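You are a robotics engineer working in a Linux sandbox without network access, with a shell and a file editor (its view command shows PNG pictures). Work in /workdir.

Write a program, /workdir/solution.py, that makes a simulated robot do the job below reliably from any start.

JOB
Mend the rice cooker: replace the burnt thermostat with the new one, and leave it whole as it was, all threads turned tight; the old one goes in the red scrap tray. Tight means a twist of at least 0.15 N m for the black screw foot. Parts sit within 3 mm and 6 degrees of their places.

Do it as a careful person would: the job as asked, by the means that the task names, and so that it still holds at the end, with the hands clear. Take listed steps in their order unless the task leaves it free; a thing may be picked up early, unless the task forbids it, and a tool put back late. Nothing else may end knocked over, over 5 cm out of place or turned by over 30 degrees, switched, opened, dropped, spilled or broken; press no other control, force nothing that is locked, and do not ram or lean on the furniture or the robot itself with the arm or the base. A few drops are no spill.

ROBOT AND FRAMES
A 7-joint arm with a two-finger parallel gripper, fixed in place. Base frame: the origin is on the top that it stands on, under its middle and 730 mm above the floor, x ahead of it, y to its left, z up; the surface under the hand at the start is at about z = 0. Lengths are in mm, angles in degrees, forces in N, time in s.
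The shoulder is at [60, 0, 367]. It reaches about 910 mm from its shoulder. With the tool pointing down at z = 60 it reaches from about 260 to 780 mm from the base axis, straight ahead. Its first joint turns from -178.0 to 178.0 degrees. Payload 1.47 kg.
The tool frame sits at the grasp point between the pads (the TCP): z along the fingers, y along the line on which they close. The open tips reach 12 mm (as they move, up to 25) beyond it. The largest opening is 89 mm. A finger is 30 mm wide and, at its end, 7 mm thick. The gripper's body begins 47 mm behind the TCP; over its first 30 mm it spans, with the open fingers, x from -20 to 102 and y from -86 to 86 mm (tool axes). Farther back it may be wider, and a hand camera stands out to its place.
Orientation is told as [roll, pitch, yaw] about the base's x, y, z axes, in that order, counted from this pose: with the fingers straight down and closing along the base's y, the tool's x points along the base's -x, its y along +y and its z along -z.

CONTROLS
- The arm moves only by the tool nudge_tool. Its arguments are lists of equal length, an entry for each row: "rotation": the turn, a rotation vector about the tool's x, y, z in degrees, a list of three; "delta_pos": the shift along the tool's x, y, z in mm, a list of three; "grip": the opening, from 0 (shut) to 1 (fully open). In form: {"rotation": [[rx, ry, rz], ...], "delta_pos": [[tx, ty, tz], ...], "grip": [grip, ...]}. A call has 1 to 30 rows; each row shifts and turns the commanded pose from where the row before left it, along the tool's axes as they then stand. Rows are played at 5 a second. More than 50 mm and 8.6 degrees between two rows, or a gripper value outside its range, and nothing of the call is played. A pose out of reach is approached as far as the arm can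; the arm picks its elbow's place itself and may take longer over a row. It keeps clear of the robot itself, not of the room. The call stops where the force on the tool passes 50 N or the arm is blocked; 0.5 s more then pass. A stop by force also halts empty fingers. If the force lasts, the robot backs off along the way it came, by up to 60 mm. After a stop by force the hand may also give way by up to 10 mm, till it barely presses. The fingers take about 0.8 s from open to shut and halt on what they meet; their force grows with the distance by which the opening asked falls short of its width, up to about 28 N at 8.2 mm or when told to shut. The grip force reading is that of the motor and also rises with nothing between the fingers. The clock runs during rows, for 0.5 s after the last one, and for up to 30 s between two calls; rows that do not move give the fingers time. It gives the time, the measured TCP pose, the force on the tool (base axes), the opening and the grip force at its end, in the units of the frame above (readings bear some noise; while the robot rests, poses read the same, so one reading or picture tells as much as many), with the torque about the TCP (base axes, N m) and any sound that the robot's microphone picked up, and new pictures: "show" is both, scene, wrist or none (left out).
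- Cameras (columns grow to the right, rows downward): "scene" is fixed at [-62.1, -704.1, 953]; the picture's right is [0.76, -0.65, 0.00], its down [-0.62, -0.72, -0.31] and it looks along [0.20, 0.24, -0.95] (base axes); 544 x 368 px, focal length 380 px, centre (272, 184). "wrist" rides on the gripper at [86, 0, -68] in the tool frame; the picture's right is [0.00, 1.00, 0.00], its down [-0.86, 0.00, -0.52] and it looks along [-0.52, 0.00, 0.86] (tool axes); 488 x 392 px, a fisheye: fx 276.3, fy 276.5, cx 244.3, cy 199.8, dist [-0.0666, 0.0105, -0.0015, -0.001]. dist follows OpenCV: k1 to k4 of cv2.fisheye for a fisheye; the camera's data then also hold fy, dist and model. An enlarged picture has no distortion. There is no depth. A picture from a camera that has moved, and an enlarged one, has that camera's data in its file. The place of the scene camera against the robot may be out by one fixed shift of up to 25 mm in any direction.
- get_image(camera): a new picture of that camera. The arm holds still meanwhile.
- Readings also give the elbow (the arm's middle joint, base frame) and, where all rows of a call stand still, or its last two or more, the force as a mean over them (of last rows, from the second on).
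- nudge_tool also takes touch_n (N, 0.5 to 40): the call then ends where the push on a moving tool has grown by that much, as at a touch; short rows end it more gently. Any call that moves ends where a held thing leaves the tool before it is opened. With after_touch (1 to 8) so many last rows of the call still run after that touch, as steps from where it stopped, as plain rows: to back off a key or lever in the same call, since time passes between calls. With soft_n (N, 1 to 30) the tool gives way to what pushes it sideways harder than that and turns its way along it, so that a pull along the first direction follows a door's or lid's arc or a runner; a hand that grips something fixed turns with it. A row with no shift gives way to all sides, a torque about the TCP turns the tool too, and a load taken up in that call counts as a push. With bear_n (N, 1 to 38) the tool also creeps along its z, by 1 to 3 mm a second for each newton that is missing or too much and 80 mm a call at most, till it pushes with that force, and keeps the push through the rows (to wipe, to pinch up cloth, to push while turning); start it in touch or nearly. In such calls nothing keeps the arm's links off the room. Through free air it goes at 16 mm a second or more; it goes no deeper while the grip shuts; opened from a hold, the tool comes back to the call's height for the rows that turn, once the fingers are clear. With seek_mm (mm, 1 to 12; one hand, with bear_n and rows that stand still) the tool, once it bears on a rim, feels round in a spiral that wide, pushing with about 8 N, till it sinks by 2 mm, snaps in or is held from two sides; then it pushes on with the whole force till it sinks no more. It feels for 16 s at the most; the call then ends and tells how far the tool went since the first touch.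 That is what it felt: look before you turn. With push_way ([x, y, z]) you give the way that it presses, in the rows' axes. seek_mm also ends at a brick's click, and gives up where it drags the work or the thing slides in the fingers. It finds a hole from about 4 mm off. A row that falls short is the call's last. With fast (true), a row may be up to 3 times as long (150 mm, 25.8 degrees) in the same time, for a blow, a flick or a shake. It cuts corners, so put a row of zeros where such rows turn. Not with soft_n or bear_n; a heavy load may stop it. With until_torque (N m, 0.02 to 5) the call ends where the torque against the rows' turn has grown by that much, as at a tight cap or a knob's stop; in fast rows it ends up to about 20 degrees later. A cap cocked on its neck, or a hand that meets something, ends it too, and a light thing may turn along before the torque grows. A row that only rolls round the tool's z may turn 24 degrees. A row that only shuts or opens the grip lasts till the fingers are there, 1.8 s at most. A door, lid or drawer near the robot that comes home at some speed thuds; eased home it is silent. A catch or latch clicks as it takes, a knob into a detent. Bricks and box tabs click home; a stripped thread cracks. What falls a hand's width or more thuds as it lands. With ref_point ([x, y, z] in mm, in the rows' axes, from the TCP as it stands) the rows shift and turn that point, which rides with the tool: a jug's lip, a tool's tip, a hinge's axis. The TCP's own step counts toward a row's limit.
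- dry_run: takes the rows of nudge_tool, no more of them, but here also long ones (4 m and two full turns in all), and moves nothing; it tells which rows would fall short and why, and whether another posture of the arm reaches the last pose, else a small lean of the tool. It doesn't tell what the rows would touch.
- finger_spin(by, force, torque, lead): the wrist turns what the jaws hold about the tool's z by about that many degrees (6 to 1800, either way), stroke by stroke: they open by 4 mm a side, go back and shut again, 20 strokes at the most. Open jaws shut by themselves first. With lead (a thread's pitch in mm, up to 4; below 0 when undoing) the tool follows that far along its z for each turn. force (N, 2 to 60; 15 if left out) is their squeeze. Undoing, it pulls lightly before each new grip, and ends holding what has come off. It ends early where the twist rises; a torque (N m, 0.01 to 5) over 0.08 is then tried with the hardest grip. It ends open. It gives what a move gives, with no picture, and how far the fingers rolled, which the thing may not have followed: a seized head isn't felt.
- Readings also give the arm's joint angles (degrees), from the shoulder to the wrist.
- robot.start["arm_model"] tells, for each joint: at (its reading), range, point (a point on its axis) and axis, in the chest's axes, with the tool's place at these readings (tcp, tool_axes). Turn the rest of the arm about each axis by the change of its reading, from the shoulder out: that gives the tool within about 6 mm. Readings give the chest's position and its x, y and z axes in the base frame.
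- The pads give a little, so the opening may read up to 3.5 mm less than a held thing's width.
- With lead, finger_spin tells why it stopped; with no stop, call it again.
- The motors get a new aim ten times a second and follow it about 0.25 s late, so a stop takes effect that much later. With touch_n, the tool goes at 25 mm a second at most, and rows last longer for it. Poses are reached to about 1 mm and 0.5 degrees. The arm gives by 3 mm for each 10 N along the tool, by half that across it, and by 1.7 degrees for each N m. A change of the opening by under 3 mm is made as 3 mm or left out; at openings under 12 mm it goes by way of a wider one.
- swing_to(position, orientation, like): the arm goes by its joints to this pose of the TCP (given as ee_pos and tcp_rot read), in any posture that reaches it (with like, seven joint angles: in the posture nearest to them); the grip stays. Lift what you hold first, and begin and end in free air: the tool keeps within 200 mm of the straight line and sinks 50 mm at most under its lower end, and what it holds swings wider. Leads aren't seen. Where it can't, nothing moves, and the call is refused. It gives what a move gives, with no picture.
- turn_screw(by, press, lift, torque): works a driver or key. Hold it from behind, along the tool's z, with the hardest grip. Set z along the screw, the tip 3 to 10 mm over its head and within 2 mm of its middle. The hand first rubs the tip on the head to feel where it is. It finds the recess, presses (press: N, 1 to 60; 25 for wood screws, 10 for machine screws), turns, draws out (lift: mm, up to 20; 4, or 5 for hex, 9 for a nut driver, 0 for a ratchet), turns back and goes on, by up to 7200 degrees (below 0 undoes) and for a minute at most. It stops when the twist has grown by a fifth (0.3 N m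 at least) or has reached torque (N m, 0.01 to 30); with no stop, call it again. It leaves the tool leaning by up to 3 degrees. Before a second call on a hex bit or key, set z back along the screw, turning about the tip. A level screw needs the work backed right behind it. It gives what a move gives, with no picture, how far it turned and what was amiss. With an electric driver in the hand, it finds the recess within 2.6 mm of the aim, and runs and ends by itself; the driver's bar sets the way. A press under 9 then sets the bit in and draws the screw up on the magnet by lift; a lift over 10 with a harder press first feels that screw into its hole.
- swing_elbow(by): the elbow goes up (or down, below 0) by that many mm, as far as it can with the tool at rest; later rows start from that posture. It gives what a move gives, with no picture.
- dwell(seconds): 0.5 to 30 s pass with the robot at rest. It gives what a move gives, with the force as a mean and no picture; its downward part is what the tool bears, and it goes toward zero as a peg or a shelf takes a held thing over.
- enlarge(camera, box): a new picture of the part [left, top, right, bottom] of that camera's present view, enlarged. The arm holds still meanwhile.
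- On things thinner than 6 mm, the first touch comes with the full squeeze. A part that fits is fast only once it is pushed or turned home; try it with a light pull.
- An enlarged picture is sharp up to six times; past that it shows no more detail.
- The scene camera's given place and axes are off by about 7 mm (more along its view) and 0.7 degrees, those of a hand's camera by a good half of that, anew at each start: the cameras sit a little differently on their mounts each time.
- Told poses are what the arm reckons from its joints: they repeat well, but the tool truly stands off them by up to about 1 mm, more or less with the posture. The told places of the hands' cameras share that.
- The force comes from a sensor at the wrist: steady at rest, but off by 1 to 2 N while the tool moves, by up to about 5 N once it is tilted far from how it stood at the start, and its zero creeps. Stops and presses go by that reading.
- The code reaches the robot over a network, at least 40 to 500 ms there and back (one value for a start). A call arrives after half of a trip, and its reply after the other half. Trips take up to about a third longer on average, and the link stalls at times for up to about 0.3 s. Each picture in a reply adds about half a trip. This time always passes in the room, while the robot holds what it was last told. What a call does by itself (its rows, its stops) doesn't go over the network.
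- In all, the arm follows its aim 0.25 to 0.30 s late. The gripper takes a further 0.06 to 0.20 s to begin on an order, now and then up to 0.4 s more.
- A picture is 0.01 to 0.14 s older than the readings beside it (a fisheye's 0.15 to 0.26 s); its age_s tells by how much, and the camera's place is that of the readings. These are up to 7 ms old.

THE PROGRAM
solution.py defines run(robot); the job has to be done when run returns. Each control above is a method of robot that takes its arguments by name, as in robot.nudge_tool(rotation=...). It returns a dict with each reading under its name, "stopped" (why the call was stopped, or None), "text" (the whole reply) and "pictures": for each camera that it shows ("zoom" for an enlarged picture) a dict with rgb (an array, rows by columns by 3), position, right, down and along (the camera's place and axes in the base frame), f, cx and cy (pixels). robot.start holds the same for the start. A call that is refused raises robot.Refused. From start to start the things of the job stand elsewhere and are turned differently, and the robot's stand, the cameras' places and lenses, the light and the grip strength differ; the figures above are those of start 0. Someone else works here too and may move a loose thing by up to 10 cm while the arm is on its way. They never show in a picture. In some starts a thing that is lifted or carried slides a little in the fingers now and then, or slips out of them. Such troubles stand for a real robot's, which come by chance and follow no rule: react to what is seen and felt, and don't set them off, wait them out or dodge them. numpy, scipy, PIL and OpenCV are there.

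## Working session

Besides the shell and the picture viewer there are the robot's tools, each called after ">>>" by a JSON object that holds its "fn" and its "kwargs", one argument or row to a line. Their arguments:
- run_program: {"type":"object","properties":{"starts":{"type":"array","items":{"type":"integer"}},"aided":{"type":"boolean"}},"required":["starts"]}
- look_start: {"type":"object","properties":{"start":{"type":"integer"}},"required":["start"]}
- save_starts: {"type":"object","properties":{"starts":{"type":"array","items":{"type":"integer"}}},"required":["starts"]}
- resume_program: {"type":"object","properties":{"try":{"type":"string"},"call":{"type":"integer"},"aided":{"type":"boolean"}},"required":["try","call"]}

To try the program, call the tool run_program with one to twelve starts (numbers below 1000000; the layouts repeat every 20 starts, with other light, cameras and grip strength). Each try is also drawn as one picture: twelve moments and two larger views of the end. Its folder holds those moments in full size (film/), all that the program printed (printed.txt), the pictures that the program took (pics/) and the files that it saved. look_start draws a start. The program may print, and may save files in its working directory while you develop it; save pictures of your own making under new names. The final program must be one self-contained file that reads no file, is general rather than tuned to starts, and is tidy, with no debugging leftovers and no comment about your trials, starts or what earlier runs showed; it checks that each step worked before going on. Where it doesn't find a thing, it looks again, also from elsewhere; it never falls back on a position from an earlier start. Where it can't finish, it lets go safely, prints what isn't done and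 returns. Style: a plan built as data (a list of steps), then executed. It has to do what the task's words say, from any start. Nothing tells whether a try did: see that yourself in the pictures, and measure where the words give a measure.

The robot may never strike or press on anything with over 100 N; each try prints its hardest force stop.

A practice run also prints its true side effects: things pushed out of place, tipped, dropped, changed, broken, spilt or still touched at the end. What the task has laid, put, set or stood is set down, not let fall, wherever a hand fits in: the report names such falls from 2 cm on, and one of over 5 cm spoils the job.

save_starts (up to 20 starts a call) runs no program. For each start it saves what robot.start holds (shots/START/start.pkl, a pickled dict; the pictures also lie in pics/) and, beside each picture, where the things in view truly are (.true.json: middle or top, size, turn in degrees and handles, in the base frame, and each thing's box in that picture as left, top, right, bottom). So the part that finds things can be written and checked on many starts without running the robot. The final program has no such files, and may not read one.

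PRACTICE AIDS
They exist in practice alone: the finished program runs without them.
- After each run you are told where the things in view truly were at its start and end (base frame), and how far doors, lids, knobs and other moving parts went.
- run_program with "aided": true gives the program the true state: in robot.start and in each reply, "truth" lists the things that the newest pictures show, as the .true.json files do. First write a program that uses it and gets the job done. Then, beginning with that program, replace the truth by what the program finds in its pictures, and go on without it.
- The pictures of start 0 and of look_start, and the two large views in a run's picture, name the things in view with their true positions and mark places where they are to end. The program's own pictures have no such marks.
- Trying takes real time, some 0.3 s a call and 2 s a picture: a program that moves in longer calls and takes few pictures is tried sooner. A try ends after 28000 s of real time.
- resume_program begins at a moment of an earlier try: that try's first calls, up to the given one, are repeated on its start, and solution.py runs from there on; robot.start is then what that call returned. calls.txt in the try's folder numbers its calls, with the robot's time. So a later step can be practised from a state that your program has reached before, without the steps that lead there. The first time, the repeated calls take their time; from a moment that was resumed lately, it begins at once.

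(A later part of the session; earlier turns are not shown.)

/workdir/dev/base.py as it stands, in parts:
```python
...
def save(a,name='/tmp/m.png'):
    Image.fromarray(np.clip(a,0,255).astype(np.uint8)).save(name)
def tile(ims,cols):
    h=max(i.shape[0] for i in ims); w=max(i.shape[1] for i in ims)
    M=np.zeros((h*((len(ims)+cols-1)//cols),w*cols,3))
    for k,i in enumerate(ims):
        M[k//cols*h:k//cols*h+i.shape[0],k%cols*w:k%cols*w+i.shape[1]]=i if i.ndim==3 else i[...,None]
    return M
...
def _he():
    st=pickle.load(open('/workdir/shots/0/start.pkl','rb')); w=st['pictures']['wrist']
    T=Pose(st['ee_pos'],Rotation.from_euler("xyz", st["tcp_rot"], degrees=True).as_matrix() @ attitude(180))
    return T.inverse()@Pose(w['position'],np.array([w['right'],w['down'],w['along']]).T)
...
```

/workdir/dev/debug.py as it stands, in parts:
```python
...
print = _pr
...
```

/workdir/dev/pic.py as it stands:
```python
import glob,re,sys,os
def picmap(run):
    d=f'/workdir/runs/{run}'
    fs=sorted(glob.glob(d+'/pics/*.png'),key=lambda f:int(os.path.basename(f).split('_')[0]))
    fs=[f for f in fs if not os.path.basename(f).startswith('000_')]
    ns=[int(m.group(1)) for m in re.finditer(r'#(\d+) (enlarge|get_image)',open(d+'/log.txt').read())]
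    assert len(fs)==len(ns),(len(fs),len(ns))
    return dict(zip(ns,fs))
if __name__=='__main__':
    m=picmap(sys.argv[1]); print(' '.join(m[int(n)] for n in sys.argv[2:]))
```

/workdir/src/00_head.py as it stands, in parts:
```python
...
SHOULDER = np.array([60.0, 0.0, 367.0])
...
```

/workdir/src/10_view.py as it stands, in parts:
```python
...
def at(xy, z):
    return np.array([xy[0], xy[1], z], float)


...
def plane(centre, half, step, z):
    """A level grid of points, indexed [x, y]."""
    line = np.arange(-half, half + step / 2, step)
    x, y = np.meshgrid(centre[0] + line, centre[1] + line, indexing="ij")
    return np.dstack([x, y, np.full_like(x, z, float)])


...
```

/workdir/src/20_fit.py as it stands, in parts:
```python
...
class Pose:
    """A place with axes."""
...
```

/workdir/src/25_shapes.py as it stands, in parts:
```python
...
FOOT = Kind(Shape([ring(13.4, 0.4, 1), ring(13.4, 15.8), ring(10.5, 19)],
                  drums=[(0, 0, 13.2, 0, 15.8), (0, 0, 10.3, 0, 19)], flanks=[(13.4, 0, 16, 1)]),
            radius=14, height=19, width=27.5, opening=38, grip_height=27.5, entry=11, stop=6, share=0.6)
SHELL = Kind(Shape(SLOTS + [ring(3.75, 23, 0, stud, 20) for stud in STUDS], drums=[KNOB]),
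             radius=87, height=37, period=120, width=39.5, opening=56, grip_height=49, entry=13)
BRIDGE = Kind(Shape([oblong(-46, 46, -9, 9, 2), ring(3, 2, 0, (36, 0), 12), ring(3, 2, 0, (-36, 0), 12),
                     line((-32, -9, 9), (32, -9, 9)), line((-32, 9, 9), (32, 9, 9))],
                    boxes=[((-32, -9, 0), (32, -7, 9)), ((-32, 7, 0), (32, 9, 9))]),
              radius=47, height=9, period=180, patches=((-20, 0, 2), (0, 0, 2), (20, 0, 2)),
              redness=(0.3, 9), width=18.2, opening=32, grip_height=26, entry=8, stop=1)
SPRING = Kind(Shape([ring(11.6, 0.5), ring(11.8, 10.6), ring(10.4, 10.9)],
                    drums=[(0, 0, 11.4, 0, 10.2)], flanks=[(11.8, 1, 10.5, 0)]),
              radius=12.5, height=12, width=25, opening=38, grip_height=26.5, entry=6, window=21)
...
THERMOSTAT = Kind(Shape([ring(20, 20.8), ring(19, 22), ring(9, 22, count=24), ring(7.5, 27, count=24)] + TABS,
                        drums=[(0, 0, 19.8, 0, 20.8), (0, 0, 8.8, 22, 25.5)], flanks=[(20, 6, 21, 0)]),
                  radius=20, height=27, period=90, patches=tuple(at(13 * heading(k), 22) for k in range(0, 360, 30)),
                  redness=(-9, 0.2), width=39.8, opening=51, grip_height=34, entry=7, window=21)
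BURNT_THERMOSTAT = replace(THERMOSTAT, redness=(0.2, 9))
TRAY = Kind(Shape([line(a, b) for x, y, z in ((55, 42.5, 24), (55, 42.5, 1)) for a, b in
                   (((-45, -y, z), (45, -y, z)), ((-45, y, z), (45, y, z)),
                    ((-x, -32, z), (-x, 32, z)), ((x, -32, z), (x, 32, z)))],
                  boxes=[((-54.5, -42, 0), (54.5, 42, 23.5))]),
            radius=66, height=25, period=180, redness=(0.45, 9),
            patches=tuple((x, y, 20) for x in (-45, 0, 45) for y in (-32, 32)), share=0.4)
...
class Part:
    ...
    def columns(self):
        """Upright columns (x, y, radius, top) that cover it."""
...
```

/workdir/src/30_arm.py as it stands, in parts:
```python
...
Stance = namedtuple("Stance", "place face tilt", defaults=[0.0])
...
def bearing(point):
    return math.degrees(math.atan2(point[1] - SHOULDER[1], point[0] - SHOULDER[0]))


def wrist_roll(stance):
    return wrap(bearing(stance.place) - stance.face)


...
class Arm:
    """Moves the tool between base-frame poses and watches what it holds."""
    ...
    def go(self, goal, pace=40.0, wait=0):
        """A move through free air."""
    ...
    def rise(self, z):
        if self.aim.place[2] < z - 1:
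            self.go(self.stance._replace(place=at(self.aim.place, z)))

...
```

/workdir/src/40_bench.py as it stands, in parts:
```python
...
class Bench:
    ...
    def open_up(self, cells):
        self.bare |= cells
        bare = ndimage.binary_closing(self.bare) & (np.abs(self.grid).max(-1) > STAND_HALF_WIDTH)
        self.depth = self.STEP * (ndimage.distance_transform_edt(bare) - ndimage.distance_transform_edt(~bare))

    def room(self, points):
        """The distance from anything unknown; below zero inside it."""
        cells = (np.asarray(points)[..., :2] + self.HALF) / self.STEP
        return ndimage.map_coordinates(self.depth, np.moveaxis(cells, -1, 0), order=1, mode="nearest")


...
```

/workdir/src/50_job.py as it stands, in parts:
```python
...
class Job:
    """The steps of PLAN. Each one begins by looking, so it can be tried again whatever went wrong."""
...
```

```bash
cd /workdir && for r in 112 113 114 115 116 117 118 119 120 121 122 123; do echo -n "$r: "; grep -oE "j3 -?[0-9]+" runs/019_start$r/log.txt | awk '{n++; if (n%25==1) printf "%s ", $2}'; echo; done; grep -nE "#(23[0-9]|24[0-9]|25[0-5]) |!!|^ > " runs/019_start117/log.txt | sed -n '/#230 /,/#255 /p' | cut -c1-260
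```

```text
112: -65 -11 -9 23 -30 -30 -15 -19 -17 1 -5 -18 -10 -11 -8 -16 -8 -35 25 -21 -18 -6 
113: -64 -100 -100 -126 -97 -94 -102 -101 -109 -116 -115 -115 -116 
114: -13 8 6 -4 -6 -22 -54 -53 -8 -43 -33 -31 -30 -31 -26 -31 -21 -44 -45 -109 -108 -154 -151 -124 
115: 134 154 151 146 145 111 129 121 118 99 120 109 98 109 106 122 98 101 -3 19 30 -16 
116: 5 -19 -25 28 21 -34 -16 -32 -44 -56 -49 -152 -101 -96 -124 -88 -85 -18 -15 -6 -25 -34 
117: 17 42 41 16 87 88 79 80 81 108 92 51 44 44 84 104 104 
118: -10 -30 -23 28 -24 -25 -15 -34 -6 -3 -12 -16 -28 -44 
119: 19 40 40 0 77 40 19 24 69 36 48 33 -3 19 35 39 -7 41 35 33 2 -11 -13 
120: 9 -17 -20 42 -21 -16 -11 -11 -10 -29 -20 -25 -24 -24 -31 -29 -63 -61 -45 -35 -20 -9 -12 
121: 82 123 121 146 104 102 90 106 104 110 97 102 113 76 112 123 95 120 109 94 134 101 
122: 22 -9 -18 38 -15 -16 -13 -34 1 -7 63 34 50 31 -6 -102 -51 -103 
123: 22 -5 -5 22 29 30 104 101 99 104 97 12 29 22 24 16 64 45 28 11 -5 -16 28 
259:   #230 nudge n11 t380 p[75.4 -520.0 178.7] r[0.0 0.0 -160.9] F[-0.1 -0.1 0.0] Tz-0.01 w26.9 g27.1 j3 76 j7 -70   
260:   #231 nudge n5 t382 p[78.2 -519.7 61.6] r[0.0 0.0 -160.8] F[0.1 -0.6 -0.3] Tz0.0 w26.9 g26.8 j3 63 j7 -64   
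261:   #232 enlarge [193, 209, 301, 317]
262:  HOLD foot #232 share 0.90 hold [-0.05 -0.16 27.13] change [0.18 -0.16 -0.01] rot [0.0 0.6 0.0] world [78.10 -519.56 34.47] yaw -129.9 lean 0.6 TRUE [78.0, -520.0, 44.0] z0 34.0 yaw 87.0 tilt 0
263:   #233 nudge n2 t383 p[78.1 -519.7 61.6] r[0.0 0.0 -160.9] F[0.0 -0.4 0.2] Tz0.0 w26.9 g26.8 j3 63 j7 -64   
264:   #234 nudge n7 t385 p[78.4 -519.6 31.2] r[-0.1 0.0 -160.8] F[0.0 -0.2 0.0] Tz0.0 w26.9 g26.7 j3 59 j7 -64 {'touch_n': 3.0}  
265:   #235 nudge n9 t387 p[78.1 -519.7 27.6] r[0.0 0.0 -160.8] F[0.4 0.0 0.2] Tz0.0 w26.9 g27.0 j3 59 j7 -64 {'touch_n': 3.0} stopped in row 5: the force on the tool changed by as much a 
266:   #236 nudge n7 t388 p[78.1 -520.0 27.6] r[0.0 0.0 -160.9] F[0.3 -0.2 0.7] Tz0.0 w26.9 g27.2 j3 59 j7 -64 {'touch_n': 3.0} stopped in row 3: the force on the tool changed by as much a 
267: > release []
268:   #237 nudge n1 t389 p[78.1 -519.9 27.6] r[-0.1 0.0 -160.9] F[0.2 -0.1 0.2] Tz0.0 w37.7 g0.0 j3 59 j7 -64   
269: > take_off ['shell']
270:   #238 nudge n5 t391 p[77.8 -519.5 190.4] r[0.0 0.0 -160.8] F[0.0 -0.2 0.2] Tz0.0 w37.7 g0.1 j3 77 j7 -70   
271:   #239 nudge n16 t394 p[266.0 -380.3 190.8] r[-0.2 -0.1 90.1] F[0.2 -0.1 0.2] Tz0.0 w37.7 g0.1 j3 77 j7 53   
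272:   #240 enlarge [106, 47, 385, 326]
274:   #241 enlarge [121, 65, 370, 314]
275:  SEE in_cooker shell #241 share 0.95 red 0.19 ok [266.93 -380.09 89.06] yaw 0.2 lean 0.1 TRUE [267.0, -380.0, 107.0] z0 89.0 yaw -90.0 tilt 0
276: > pick ['shell']
277:   #242 nudge n1 t396 p[265.9 -380.2 190.7] r[-0.2 -0.1 90.1] F[0.1 -0.1 0.2] Tz0.0 w56.4 g0.1 j3 77 j7 53   
278:   #243 nudge n6 t398 p[266.6 -380.4 151.3] r[-0.2 -0.1 90.1] F[0.1 -0.2 0.3] Tz0.0 w56.4 g0.1 j3 66 j7 57   
279:   #244 nudge n4 t399 p[266.1 -380.6 139.2] r[-0.2 -0.1 90.1] F[0.3 -0.3 0.2] Tz0.0 w56.4 g0.1 j3 64 j7 59 {'touch_n': 3.0}  
280:   #245 nudge n1 t401 p[266.3 -380.4 139.2] r[-0.2 -0.1 90.1] F[0.1 -0.2 0.2] Tz0.0 w39.1 g27.8 j3 64 j7 59   
281:   #246 nudge n4 t402 p[266.3 -380.5 154.7] r[-0.1 -0.1 90.1] F[0.2 -0.2 -0.7] Tz-0.01 w39.1 g27.7 j3 67 j7 57   
282: > park []
284:   #247 nudge n2 t403 p[266.8 -380.3 200.9] r[-0.2 -0.1 90.1] F[0.1 0.0 -0.8] Tz0.0 w39.1 g27.8 j3 80 j7 52   
285:   #248 nudge n8 t406 p[37.4 -380.6 200.3] r[0.2 -0.3 29.8] F[0.1 -0.1 -0.7] Tz0.0 w39.1 g27.7 j3 107 j7 112   
286:   #249 nudge n5 t407 p[38.2 -381.5 143.9] r[0.2 -0.3 29.9] F[-0.1 -0.1 -0.8] Tz0.0 w39.1 g27.7 j3 102 j7 109   out of reach, approached as far as the arm can: row 2 (row 2: joint 1, 2 at its end (1 is at the shoulder); short by 20.0 mm and 0.0 degrees)
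287:!! take_off shell: the arm didn't get there (out of reach)
288: > recover []
289: > park []
291:   #250 nudge n2 t409 p[37.6 -382.2 199.6] r[0.1 -0.3 29.8] F[0.1 -0.1 -0.8] Tz0.0 w39.1 g27.6 j3 108 j7 112   
292:   #251 nudge n7 t411 p[35.6 -380.7 200.1] r[0.1 0.1 -20.1] F[0.2 0.0 -0.7] Tz0.0 w39.1 g27.8 j3 107 j7 162   
293:   #252 nudge n5 t412 p[36.8 -382.0 143.6] r[0.1 0.7 -20.1] F[0.1 0.0 -0.8] Tz0.0 w39.1 g27.7 j3 102 j7 159   out of reach, approached as far as the arm can: row 2 (row 2: joint 1, 2 at its end (1 is at the shoulder); short by 20.0 mm and 0.0 degrees)
294:!!   setting it down: the arm didn't get there (out of reach)
295:   #253 nudge n30 t413 p[37.7 -383.3 136.2] r[0.1 0.6 -20.1] F[0.2 -0.2 -0.8] Tz0.0 w39.1 g27.8 j3 101 j7 158 {'touch_n': 3.0}  out of reach, approached as far as the arm can: row 3 (row 3: joint 1, 2 at its end (1 is at the shoulder); short by 5.0 mm and 
296:   #254 nudge n30 t415 p[39.0 -385.1 128.2] r[0.5 1.0 -20.1] F[0.3 -0.3 -0.8] Tz0.0 w39.1 g28.0 j3 100 j7 158 {'touch_n': 3.0}  out of reach, approached as far as the arm can: row 7 (row 7: joint 1, 2 at its end (1 is at the shoulder); short by 3.0 mm and 
297:   #255 nudge n30 t418 p[40.2 -386.3 118.8] r[0.8 1.3 -20.1] F[0.1 -0.4 -0.5] Tz0.01 w39.1 g28.3 j3 98 j7 158 {'touch_n': 3.0}  out of reach, approached as far as the arm can: row 8 (row 8: joint 1, 2 at its end (1 is at the shoulder); short by 3.0 mm and 
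```

```bash
cd /workdir && cat > dev/x_post.py <<'EOF'

def run(robot):
    arm = Arm(robot); arm.opening = robot.start["grip_width"]
    def show(tag):
        n = arm.now
        print(tag, n["t"], n["ee_pos"], n["tcp_rot"], n["joint angles"], n.get("elbow"), n["stopped"], n["text"][:0])
    show("start")
    arm.rise(260); show("risen")
    j = arm.now["joint angles"]
    like = [bearing(arm.aim.place), 0, 0, j[3], 0, j[5], wrist_roll(arm.stance)]
    arm.now = robot.swing_to(position=list(arm.now["ee_pos"]), orientation=list(arm.now["tcp_rot"]), like=like); show("swung"); print(arm.now["text"][:600])
    arm.aim = arm.tool
    for p, f in (((266, -380, 260), -90), ((266, -380, 150), -90), ((38, -380, 260), 30-180), ((38, -380, 80), 30-180), ((38, -380, 260), 30), ((38, -620, 260), -90), ((38, -300, 260), 30), ((38, -470, 260), -200), ((38, -470, 260), 30)):
        arm.go(Stance(np.array(p, float), f)); show(str((p, f)))
    arm.now = robot.swing_elbow(by=200); show("elbow"); print(arm.now["text"][:600])
EOF
dev/build.sh dev/x_post.py; cat dev/build.sh
```

```text
1556 solution.py
#!/bin/bash
cd /workdir
cat src/*.py "$@" > solution.py
python -c "import ast;ast.parse(open('solution.py').read())" && wc -l solution.py
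```

>>> {"fn": "resume_program", "kwargs": {
  "try": "019_start117",
  "call": 238,
  "aided": true
}}

```text
start 117: the program ran to its end; ended at 429 s after 12 calls; force stops 0; side effects: none; picture: runs/020_start117/film.png
truly, at the start (base frame, mm): new thermostat middle [63.0, -666.0, 14.0], turned 174.0 degrees; cream base shell middle [267.0, -380.0, 107.0], turned -90.0 degrees; black screw foot middle [327.0, -380.0, 121.0], turned -90.0 degrees; black screw foot middle [237.0, -432.0, 121.0], turned -90.0 degrees; black screw foot middle [237.0, -328.0, 121.0], turned -90.0 degrees; scrap tray top [355.0, -536.0, 4.0], turned 36.0 degrees
truly, at the end (base frame, mm): new thermostat middle [63.0, -666.0, 14.0], turned 174.0 degrees; cream base shell middle [267.0, -380.0, 107.0], turned -90.0 degrees; black screw foot middle [148.0, -542.0, 10.0], turned 108.0 degrees; black screw foot middle [78.0, -520.0, 10.0], turned 87.0 degrees; black screw foot middle [236.0, -580.0, 10.0], turned 11.0 degrees; burnt thermostat middle [267.0, -380.0, 78.0], turned -90.0 degrees; scrap tray top [355.0, -536.0, 4.0], turned 36.0 degrees; red scrap tray middle [355.0, -536.0, 13.0], turned 36.0 degrees
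[-151.3, 53.6, 76.9, 111.2, -58.2, 67.4, -70.0] [-128.0, -162.1, 531.1] None 
risen 391.7 [77.7, -520.2, 260.0] [0.0, 0.0, -160.8] [-153.9, 49.3, 84.1, 107.7, -51.7, 74.2, -73.1] [-120.2, -146.2, 554.0] None 
swung 394.0 [77.8, -520.3, 260.5] [-0.2, -0.2, -160.6] [-99.0, 13.8, 11.8, 111.3, -3.7, 55.3, -104.7] [52.1, -119.9, 638.8] None 
t: 394.0
ee_pos: [77.8, -520.3, 260.5]
tcp_rot: [-0.2, -0.2, -160.6]
ft_force: [0.3, -0.3, 0.3]
wrist_torque: [0.04, 0.07, 0.0]
grip_width: 37.7
gripper_force: 0.1
joint angles: [-99.0, 13.8, 11.8, 111.3, -3.7, 55.3, -104.7]
elbow: [52.1, -119.9, 638.8]
chest position: [0.1, -0.0, 367.0]
chest axes: [[1.0, 0.0, 0.0], [0.0, 1.0, 0.0], [0.0, 0.0, 1.0]]
((266, -380, 260), -90) 397.4 [266.2, -380.3, 260.3] [-0.2, 0.3, 89.8] [-78.1, -2.5, 16.4, 131.3, 1.0, 50.7, 27.9] [82.0, -34.0, 662.0] None 
((266, -380, 150), -90) 398.7 [266.6, -380.6, 149.6] [-0.2, 0.2, 90.0] [-81.2, 11.7, 19.3, 136.7, -7.1, 32.1, 33.7] [94.2, -104.3, 644.1] None 
((38, -380, 260), -150) 400.9 [38.4, -379.6, 259.3] [-0.6, -0.3, 29.7] [-95.3, -12.2, 1.8, 141.8, 1.2, 50.1, 55.9] [63.1, 9.9, 664.9] None 
((38, -380, 80), -150) 402.5 [39.1, -380.1, 79.6] [-0.1, -0.2, 29.9] [-97.6, 16.5, 3.8, 147.1, -3.2, 16.5, 59.2] [46.0, -133.3, 633.0] None 
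((38, -380, 260), 30) 407.7 [38.1, -379.9, 258.9] [0.4, 0.1, -150.0] [-102.3, -12.1, 8.7, 141.7, 2.8, 50.1, -125.6] [70.0, 9.1, 664.0] None 
((38, -620, 260), -90) 411.5 [38.8, -620.4, 259.5] [-0.1, 0.0, 89.9] [-93.6, 32.7, 2.2, 83.0, -1.2, 64.2, -1.1] [48.9, -202.0, 584.9] None 
((38, -300, 260), 30) 415.3 [39.1, -300.0, 258.5] [0.2, 0.0, -150.2] [-98.1, -29.1, 4.0, 155.9, 2.6, 53.0, -126.0] [77.0, 95.0, 648.9] None 
((38, -470, 260), -200) 421.7 [37.2, -469.8, 261.9] [-0.2, -0.3, -19.9] [-124.0, 5.0, 31.7, 123.3, -3.0, 52.2, 109.4] [44.1, -72.8, 655.0] None 
((38, -470, 260), 30) 428.1 [37.2, -470.5, 259.5] [0.1, 0.1, -149.9] [-136.1, 6.6, 44.2, 122.9, -5.7, 52.5, -118.7] [34.1, -76.2, 654.0] None 
elbow 429.1 [37.0, -470.6, 259.5] [0.1, 0.1, -150.0] [-136.0, 6.6, 44.2, 122.9, -5.6, 52.5, -118.5] [34.1, -76.2, 654.0] None 
t: 429.1
ee_pos: [37.0, -470.6, 259.5]
tcp_rot: [0.1, 0.1, -150.0]
ft_force: [0.2, -0.1, 0.2]
wrist_torque: [0.02, 0.05, 0.0]
grip_width: 37.7
gripper_force: 0.1
joint angles: [-136.0, 6.6, 44.2, 122.9, -5.6, 52.5, -118.5]
elbow: [34.1, -76.2, 654.0]
out of reach, approached as far as the arm can: row 1
chest position: [0.1, -0.0, 367.0]
chest axes: [[1.0, 0.0, 0.0], [0.0, 1.0, 0.0], [0.0, 0.0, 1.0]]
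```

```bash
cd /workdir && ls shots | head -30 | tr '\n' ' '; ls shots/0 shots/0/pics; cat dev/mont.py; python dev/mont.py 3 $(for s in 13 18 2 17 5 9; do ls shots/$s/pics/*scene.png; done)
```

```text
0 1 10 11 12 13 14 15 16 17 18 19 2 3 4 5 6 7 8 9 shots/0:
pics
start.pkl

shots/0/pics:
000_scene.json
000_scene.png
000_scene.true.json
000_wrist.json
000_wrist.png
000_wrist.true.json
import sys
from PIL import Image, ImageDraw
cols=int(sys.argv[1]); fs=sys.argv[2:]
ims=[Image.open(f).convert('RGB') for f in fs]
w=max(i.size[0] for i in ims); h=max(i.size[1] for i in ims)
M=Image.new('RGB',(w*cols,h*((len(ims)+cols-1)//cols)))
d=ImageDraw.Draw(M)
for i,im in enumerate(ims):
    M.paste(im,((i%cols)*w,(i//cols)*h)); d.text(((i%cols)*w+3,(i//cols)*h+3),fs[i].split('/')[-1],fill=(255,255,0))
M.save('/tmp/m.png')
```

View /tmp/m.png

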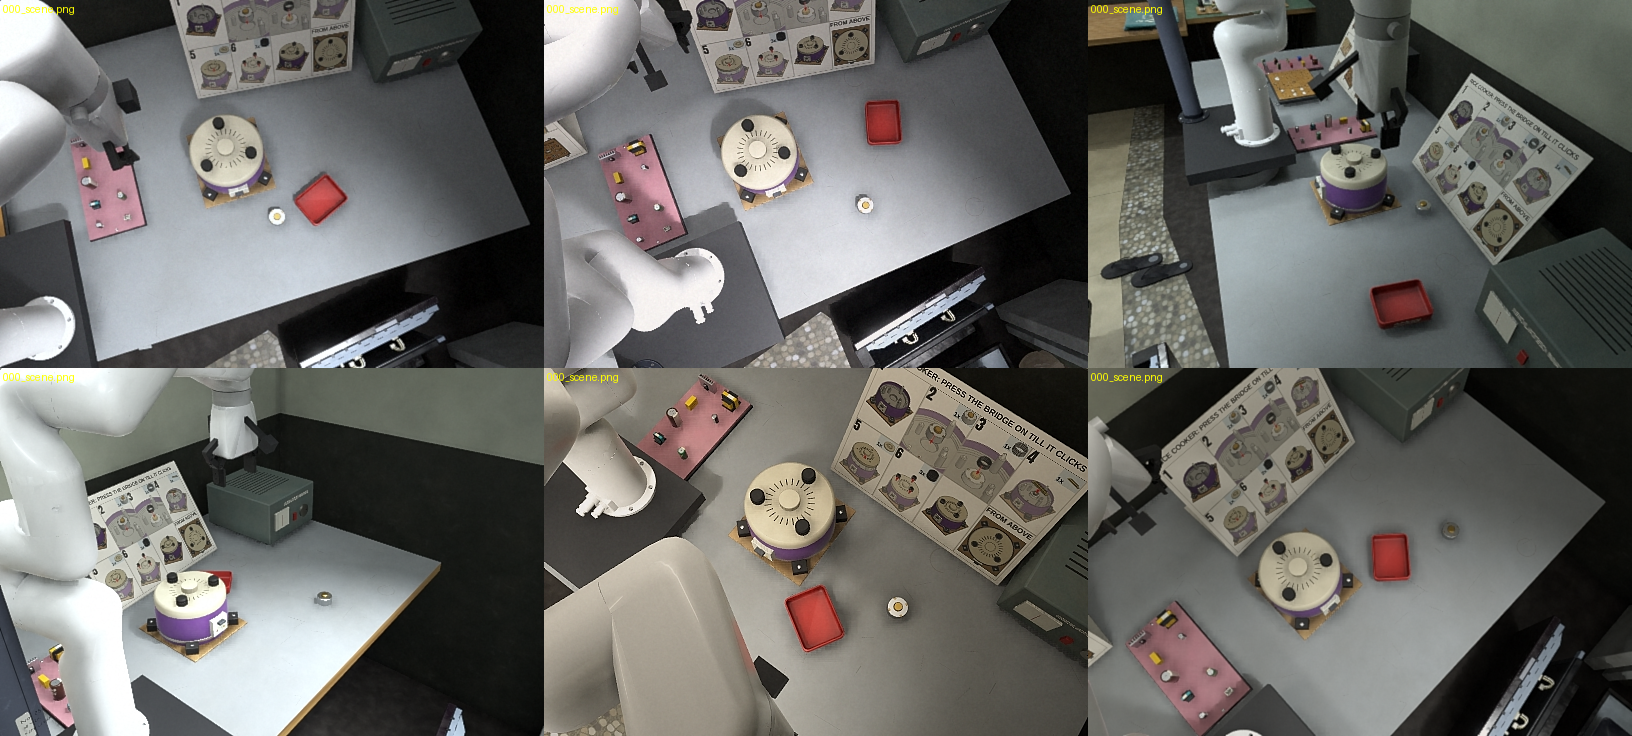

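```bash
cd /workdir && cat > dev/maps.py <<'EOF'
exec(open('/workdir/dev/base.py').read())
KN = {"foot":FOOT,"shell":SHELL,"bridge":BRIDGE,"spring":SPRING,"new":THERMOSTAT,"burnt":BURNT_THERMOSTAT,"tray":TRAY}
class R:
    start=pickle.load(open('/workdir/shots/0/start.pkl','rb'))
def restore(st):
    job=Job(R); up=lambda p: None if p is None else Pose(*p)
    job.arm.mount, job.cooker, job.ways, job.bench.tint = st["mount"], up(st["cooker"]), st["ways"], st["tint"]
    job.bench.open_up(np.unpackbits(st["bare"])[:job.bench.bare.size].reshape(job.bench.bare.shape) > 0)
    for k,(kn,pose,seat) in st["parts"].items():
        p=job.parts[k]; p.pose,p.seat=up(pose),up(seat); p.kind=KN[kn.split('-')[0]]
    return job
def plot(job,label,extra=()):
    c=job.cooker.place; S=0.45
    g=plane(c,480,1/S,0); room=job.bench.room(g)
    img=np.where((room>0)[...,None],[190,190,190],[60,60,60]).astype(np.uint8)
    img[(room>90)]=[235,235,235]
    reach=np.linalg.norm(g-at(SHOULDER,0),axis=-1)
    img[(abs(reach-275)<1.5)|(abs(reach-640)<1.5)]=[0,160,0]
    img=np.ascontiguousarray(img)
    for x,y,r,t in list(job.columns(None)):
        cv2.circle(img,(int((y-c[1]+480)*S),int((x-c[0]+480)*S)),max(1,int(r*S)),(200,0,0),1)
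    for x,y,r in extra:
        cv2.circle(img,(int((y-c[1]+480)*S),int((x-c[0]+480)*S)),max(1,int(r*S)),(0,0,255),2)
    cv2.putText(img,label,(5,15),0,0.5,(255,255,0),1)
    return img
if __name__=="__main__":
    ims=[]
    for run in sys.argv[1:]:
        S=pickle.load(open(f'runs/{run}/states.pkl','rb'))
        st=([s for s in S if s['step'][0]=='scrap'] or S[-1:])[0]
        ims.append(plot(restore(st),run+' '+st['step'][1]))
    save(tile(ims,4))
EOF
python dev/maps.py $(ls runs | grep ^019)
```

```text
(no output)
```

View /tmp/m.png

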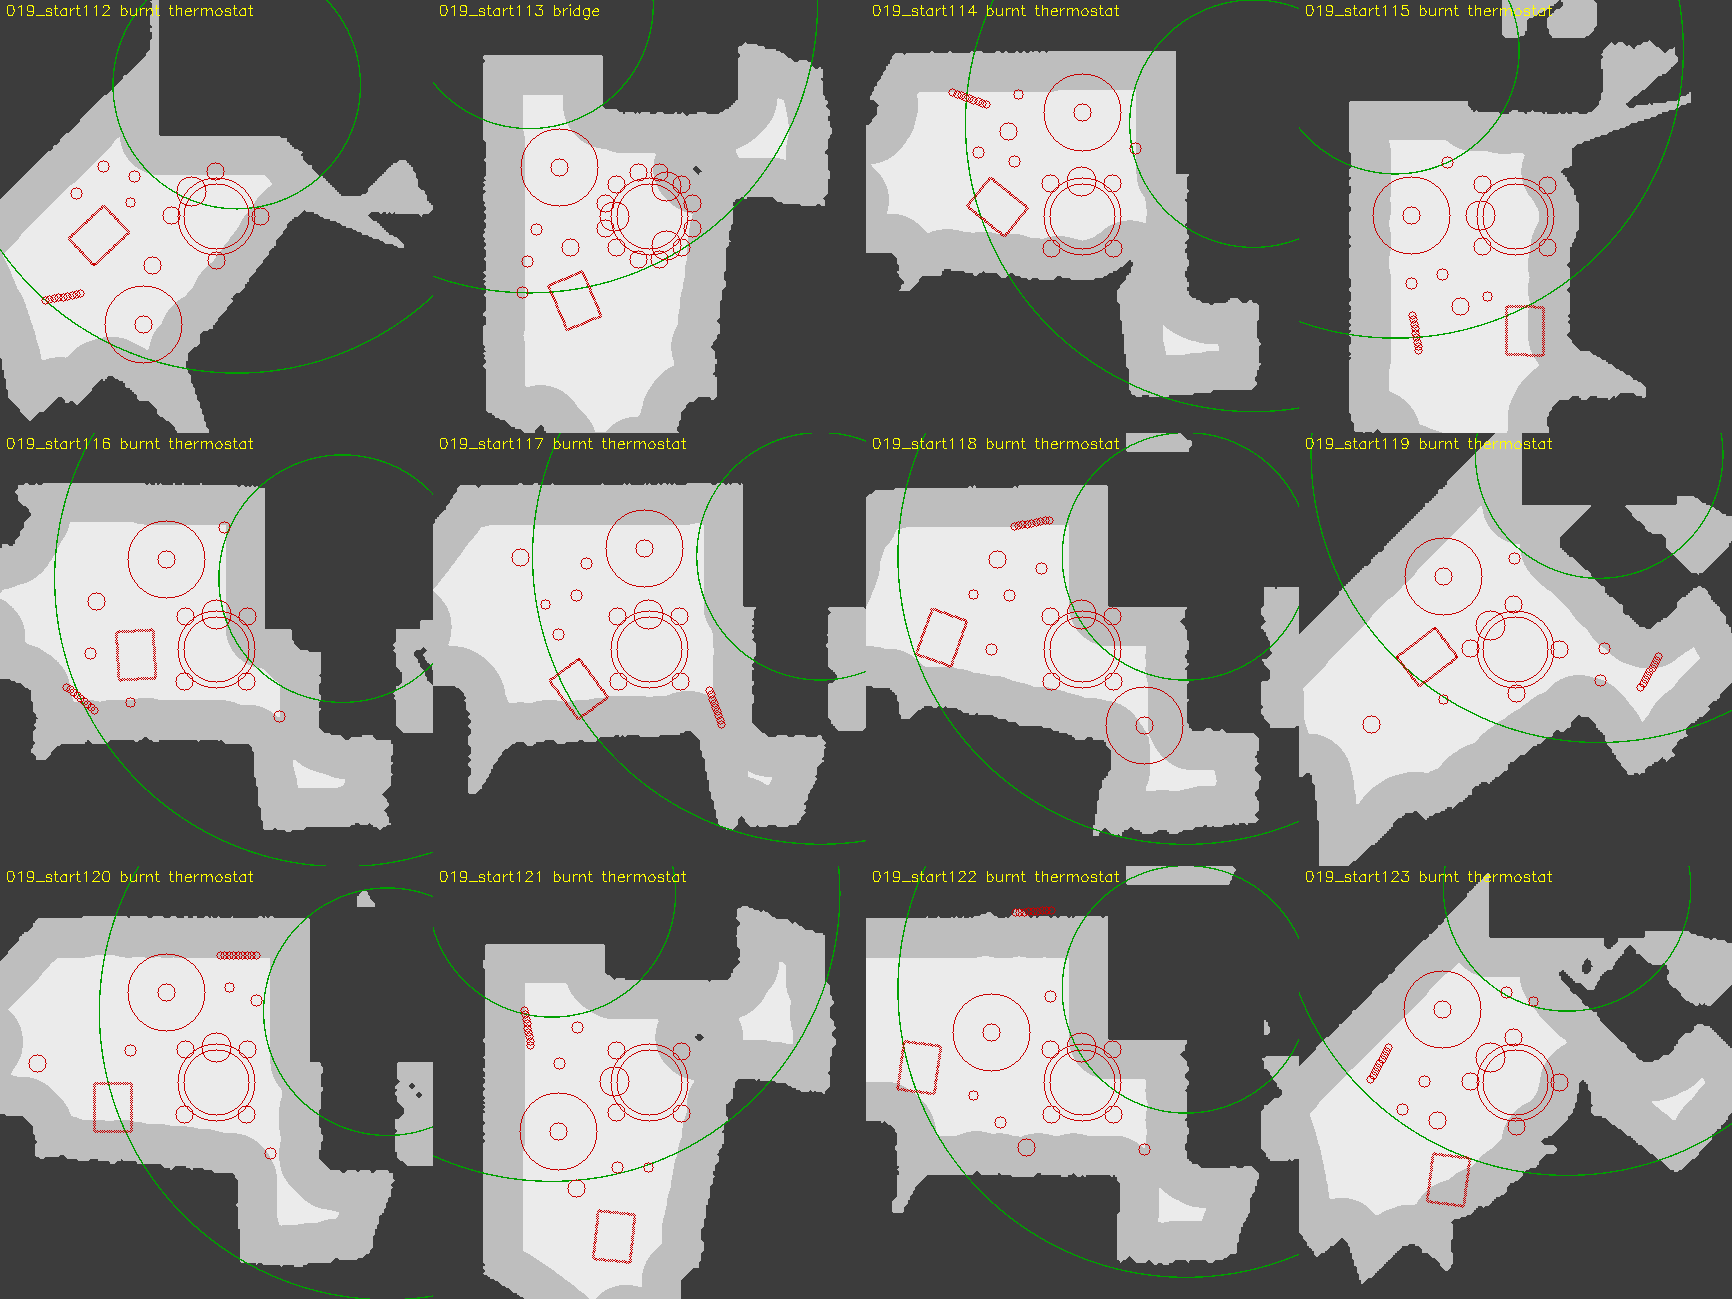

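```bash
cd /workdir && awk '/take_off \[.bridge/{f=1} f{print; n++} n>62{exit}' runs/019_start122/log.txt | cut -c1-200; python - <<'EOF'
import pickle,glob,collections,numpy as np
D=collections.defaultdict(list)
for f in glob.glob('runs/01[49]_*/fits.pkl'):
    for x in pickle.load(open(f,'rb')):
        if x['who']=='hold': D[x['kind']].append(x['share'])
for k,v in D.items(): print(k,len(v),np.sort(v)[:8].round(2),np.median(v).round(2))
EOF
```

```text
 > take_off ['bridge']
   #247 nudge n4 t404 p[156.4 -431.2 190.3] r[-0.1 0.1 60.0] F[0.0 -0.1 -0.1] Tz0.02 w56.2 g0.0 j3 -20 j7 40   
   #248 nudge n8 t406 p[265.2 -228.8 189.3] r[-0.1 0.3 90.7] F[0.3 0.4 0.1] Tz0.01 w56.2 g0.1 j3 -6 j7 44   
   #249 enlarge [111, 49, 387, 325]
  COOKER [267.07 -230.32 89.00] yaw 0.5 lean 0.0 shares [0.09, 0.92]
   #250 enlarge [159, 93, 338, 273]
   #251 nudge n3 t408 p[268.2 -230.4 190.0] r[-0.1 0.3 90.6] F[-0.1 -0.2 0.2] Tz0.02 w56.2 g0.1 j3 -6 j7 44   
   #252 enlarge [116, 51, 390, 325]
  COOKER [266.60 -229.99 89.00] yaw 0.6 lean 0.0 shares [0.12, 0.91]
   #253 enlarge [161, 96, 346, 281]
  SEE in_cooker bridge #253 share 0.87 red 0.57 ok [266.63 -230.10 98.86] yaw 90.6 lean 0.2 TRUE [267.0, -230.0, 103.0] z0 99.0 yaw -90.0 tilt 0
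 > pick ['bridge']
   #254 nudge n1 t409 p[268.1 -230.4 190.0] r[-0.1 0.3 90.6] F[-0.1 -0.1 0.2] Tz0.01 w32.6 g0.1 j3 -6 j7 44   
   #255 nudge n6 t411 p[267.2 -230.5 135.7] r[0.1 0.2 90.6] F[-0.1 0.0 -0.1] Tz0.02 w32.6 g0.0 j3 -7 j7 43   
   #256 nudge n5 t413 p[266.5 -229.8 135.2] r[0.1 0.2 90.6] F[0.0 0.1 0.2] Tz0.01 w32.6 g0.0 j3 -7 j7 43   
   #257 nudge n3 t414 p[266.8 -230.1 125.1] r[0.1 0.2 90.6] F[0.0 -0.3 -0.1] Tz0.03 w32.6 g0.0 j3 -7 j7 43 {'touch_n': 3.0}  
   #258 nudge n1 t415 p[266.6 -230.0 125.0] r[-0.1 -0.3 90.4] F[-0.1 -0.1 0.2] Tz-0.09 w18.1 g27.6 j3 -7 j7 42   
   #259 nudge n11 t418 p[266.8 -229.9 140.8] r[-0.1 -0.3 90.6] F[0.0 -0.1 -0.2] Tz0.01 w18.1 g28.1 j3 -7 j7 42   heard: pop
 > park []
  SPOT bridge [376.6 -520.0]
   #260 nudge n1 t419 p[266.3 -230.2 181.0] r[-0.2 -0.2 90.6] F[0.0 -0.2 -0.2] Tz0.02 w18.1 g27.7 j3 -7 j7 43   
   #261 nudge n8 t421 p[377.4 -519.9 179.2] r[0.0 -0.1 59.9] F[-0.2 -0.1 -0.4] Tz0.02 w18.1 g27.4 j3 -10 j7 57   
   #262 nudge n5 t422 p[378.1 -519.9 66.4] r[-0.2 0.0 60.0] F[0.3 -0.4 0.4] Tz0.02 w6.7 g0.1 j3 -9 j7 55  stopped in row 3: the held thing left the tool; the commande heard: thud
   #263 nudge n4 t424 p[377.9 -520.3 66.3] r[-0.1 0.0 60.0] F[0.0 0.0 -0.1] Tz0.02 w6.7 g0.1 j3 -9 j7 55   
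!! take_off bridge: it slipped out of the fingers
 > recover []
   #264 nudge n1 t424 p[378.0 -520.3 66.4] r[-0.1 0.0 60.0] F[0.0 -0.1 -0.2] Tz0.02 w6.7 g0.1 j3 -9 j7 55   
   #265 nudge n1 t426 p[377.9 -520.3 66.3] r[-0.1 0.0 60.0] F[0.0 -0.0 -0.1] Tz0.02 w15.5 g0.0 j3 -9 j7 55   
   #266 nudge n3 t427 p[378.1 -519.4 179.2] r[-0.1 0.0 60.0] F[0.2 -0.2 0.2] Tz0.02 w15.5 g0.0 j3 -12 j7 56   
 > take_off ['bridge']
   #267 nudge n1 t428 p[378.1 -519.7 190.0] r[-0.1 0.0 60.0] F[-0.1 0.0 -0.2] Tz0.0 w15.5 g0.1 j3 -12 j7 56   
   #268 nudge n10 t430 p[266.5 -229.5 189.7] r[0.1 0.1 90.7] F[-0.1 0.4 -0.4] Tz0.01 w15.5 g0.2 j3 -9 j7 45   
   #269 enlarge [113, 50, 388, 325]
  COOKER [267.21 -230.08 89.00] yaw 0.6 lean 0.0 shares [0.05, 0.94]
   #270 enlarge [157, 94, 343, 280]
  SEE in_cooker bridge #270 share 0.43 red 0.32 NO [267.11 -230.94 99.67] yaw 90.8 lean 2.0 
 > hunt ['bridge']
   #271 nudge n4 t432 p[266.5 -229.9 330.4] r[0.0 0.1 90.6] F[0.3 0.0 0.0] Tz0.02 w15.5 g0.0 j3 -5 j7 44   
   #272 nudge n10 t435 p[373.1 -511.7 329.7] r[-0.1 0.0 121.6] F[0.0 -0.5 0.1] Tz0.02 w15.5 g0.0 j3 -15 j7 -4   
   #273 get_image 
   #274 enlarge [208, 72, 294, 158]
  SEE sight bridge-inv #274 share 0.39 red 0.42 NO [368.89 -514.99 0.00] yaw 65.1 lean 0.0 TRUE [367.0, -514.0, 9.0] z0 0.0 yaw -116.0 tilt 90
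      alts bridge 0.25 bridge-inv 0.39
   #275 enlarge [213, 68, 299, 154]
  SEE sight bridge #275 share 0.38 red 0.41 NO [367.50 -518.15 0.00] yaw 64.9 lean 0.0 TRUE [367.0, -514.0, 9.0] z0 0.0 yaw -116.0 tilt 90
      alts bridge 0.38 bridge-inv 0.33
   #276 enlarge [206, 59, 293, 146]
  SEE sight bridge #276 share 0.40 red 0.41 NO [367.36 -518.24 0.00] yaw 64.9 lean 0.0 TRUE [367.0, -514.0, 9.0] z0 0.0 yaw -116.0 tilt 90
      alts bridge 0.40 bridge-inv 0.36
   #277 nudge n18 t445 p[372.3 -512.5 330.2] r[-0.1 0.0 1.3] F[-0.0 -0.1 -0.1] Tz0.01 w15.5 g0.1 j3 -32 j7 111   
   #278 get_image 
   #279 enlarge [199, 60, 286, 147]
  SEE sight bridge #279 share 0.29 red 0.66 NO [365.43 -513.77 0.00] yaw 68.7 lean 0.0 TRUE [367.0, -514.0, 9.0] z0 0.0 yaw -116.0 tilt 90
      alts bridge 0.29 bridge-inv 0.28
   #280 enlarge [199, 70, 285, 156]
  SEE sight bridge #280 share 0.27 red 0.01 NO [381.63 -518.51 0.00] yaw 66.7 lean 0.0 TRUE [367.0, -514.0, 9.0] z0 0.0 yaw -116.0 tilt 90
      alts bridge 0.27 bridge-inv 0.30
   #281 enlarge [404, 113, 488, 197]
  SEE sight bridge #281 share 0.60 red 0.03 NO [384.47 18.07 0.00] yaw 0.5 lean 0.0 TRUE [367.0, -514.0, 9.0] z0 0.0 yaw -116.0 tilt 90
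      alts bridge 0.60 bridge-inv 0.66
   #282 nudge n30 t457 p[372.8 -512.5 330.0] r[0.1 -0.1 -118.5] F[0.0 -0.2 -0.3] Tz0.0 w15.5 g0.2 j3 2 j7 -119   
   #283 nudge n2 t458 p[372.7 -512.5 329.9] r[0.0 -0.1 -118.7] F[-0.1 -0.2 -0.3] Tz0.01 w15.5 g0.1 j3 2 j7 -119   
   #284 get_image 
foot 166 [0.68 0.72 0.72 0.72 0.72 0.73 0.73 0.73] 0.83
shell 54 [0.74 0.75 0.76 0.77 0.77 0.77 0.78 0.78] 0.9
bridge 44 [0.66 0.67 0.68 0.69 0.69 0.69 0.7  0.7 ] 0.76
spring 48 [0.75 0.77 0.77 0.79 0.79 0.79 0.79 0.79] 0.86
burnt 23 [0.61 0.62 0.65 0.66 0.7  0.7  0.71 0.72] 0.73
new 29 [0.75 0.8  0.8  0.81 0.82 0.82 0.82 0.83] 0.88
```

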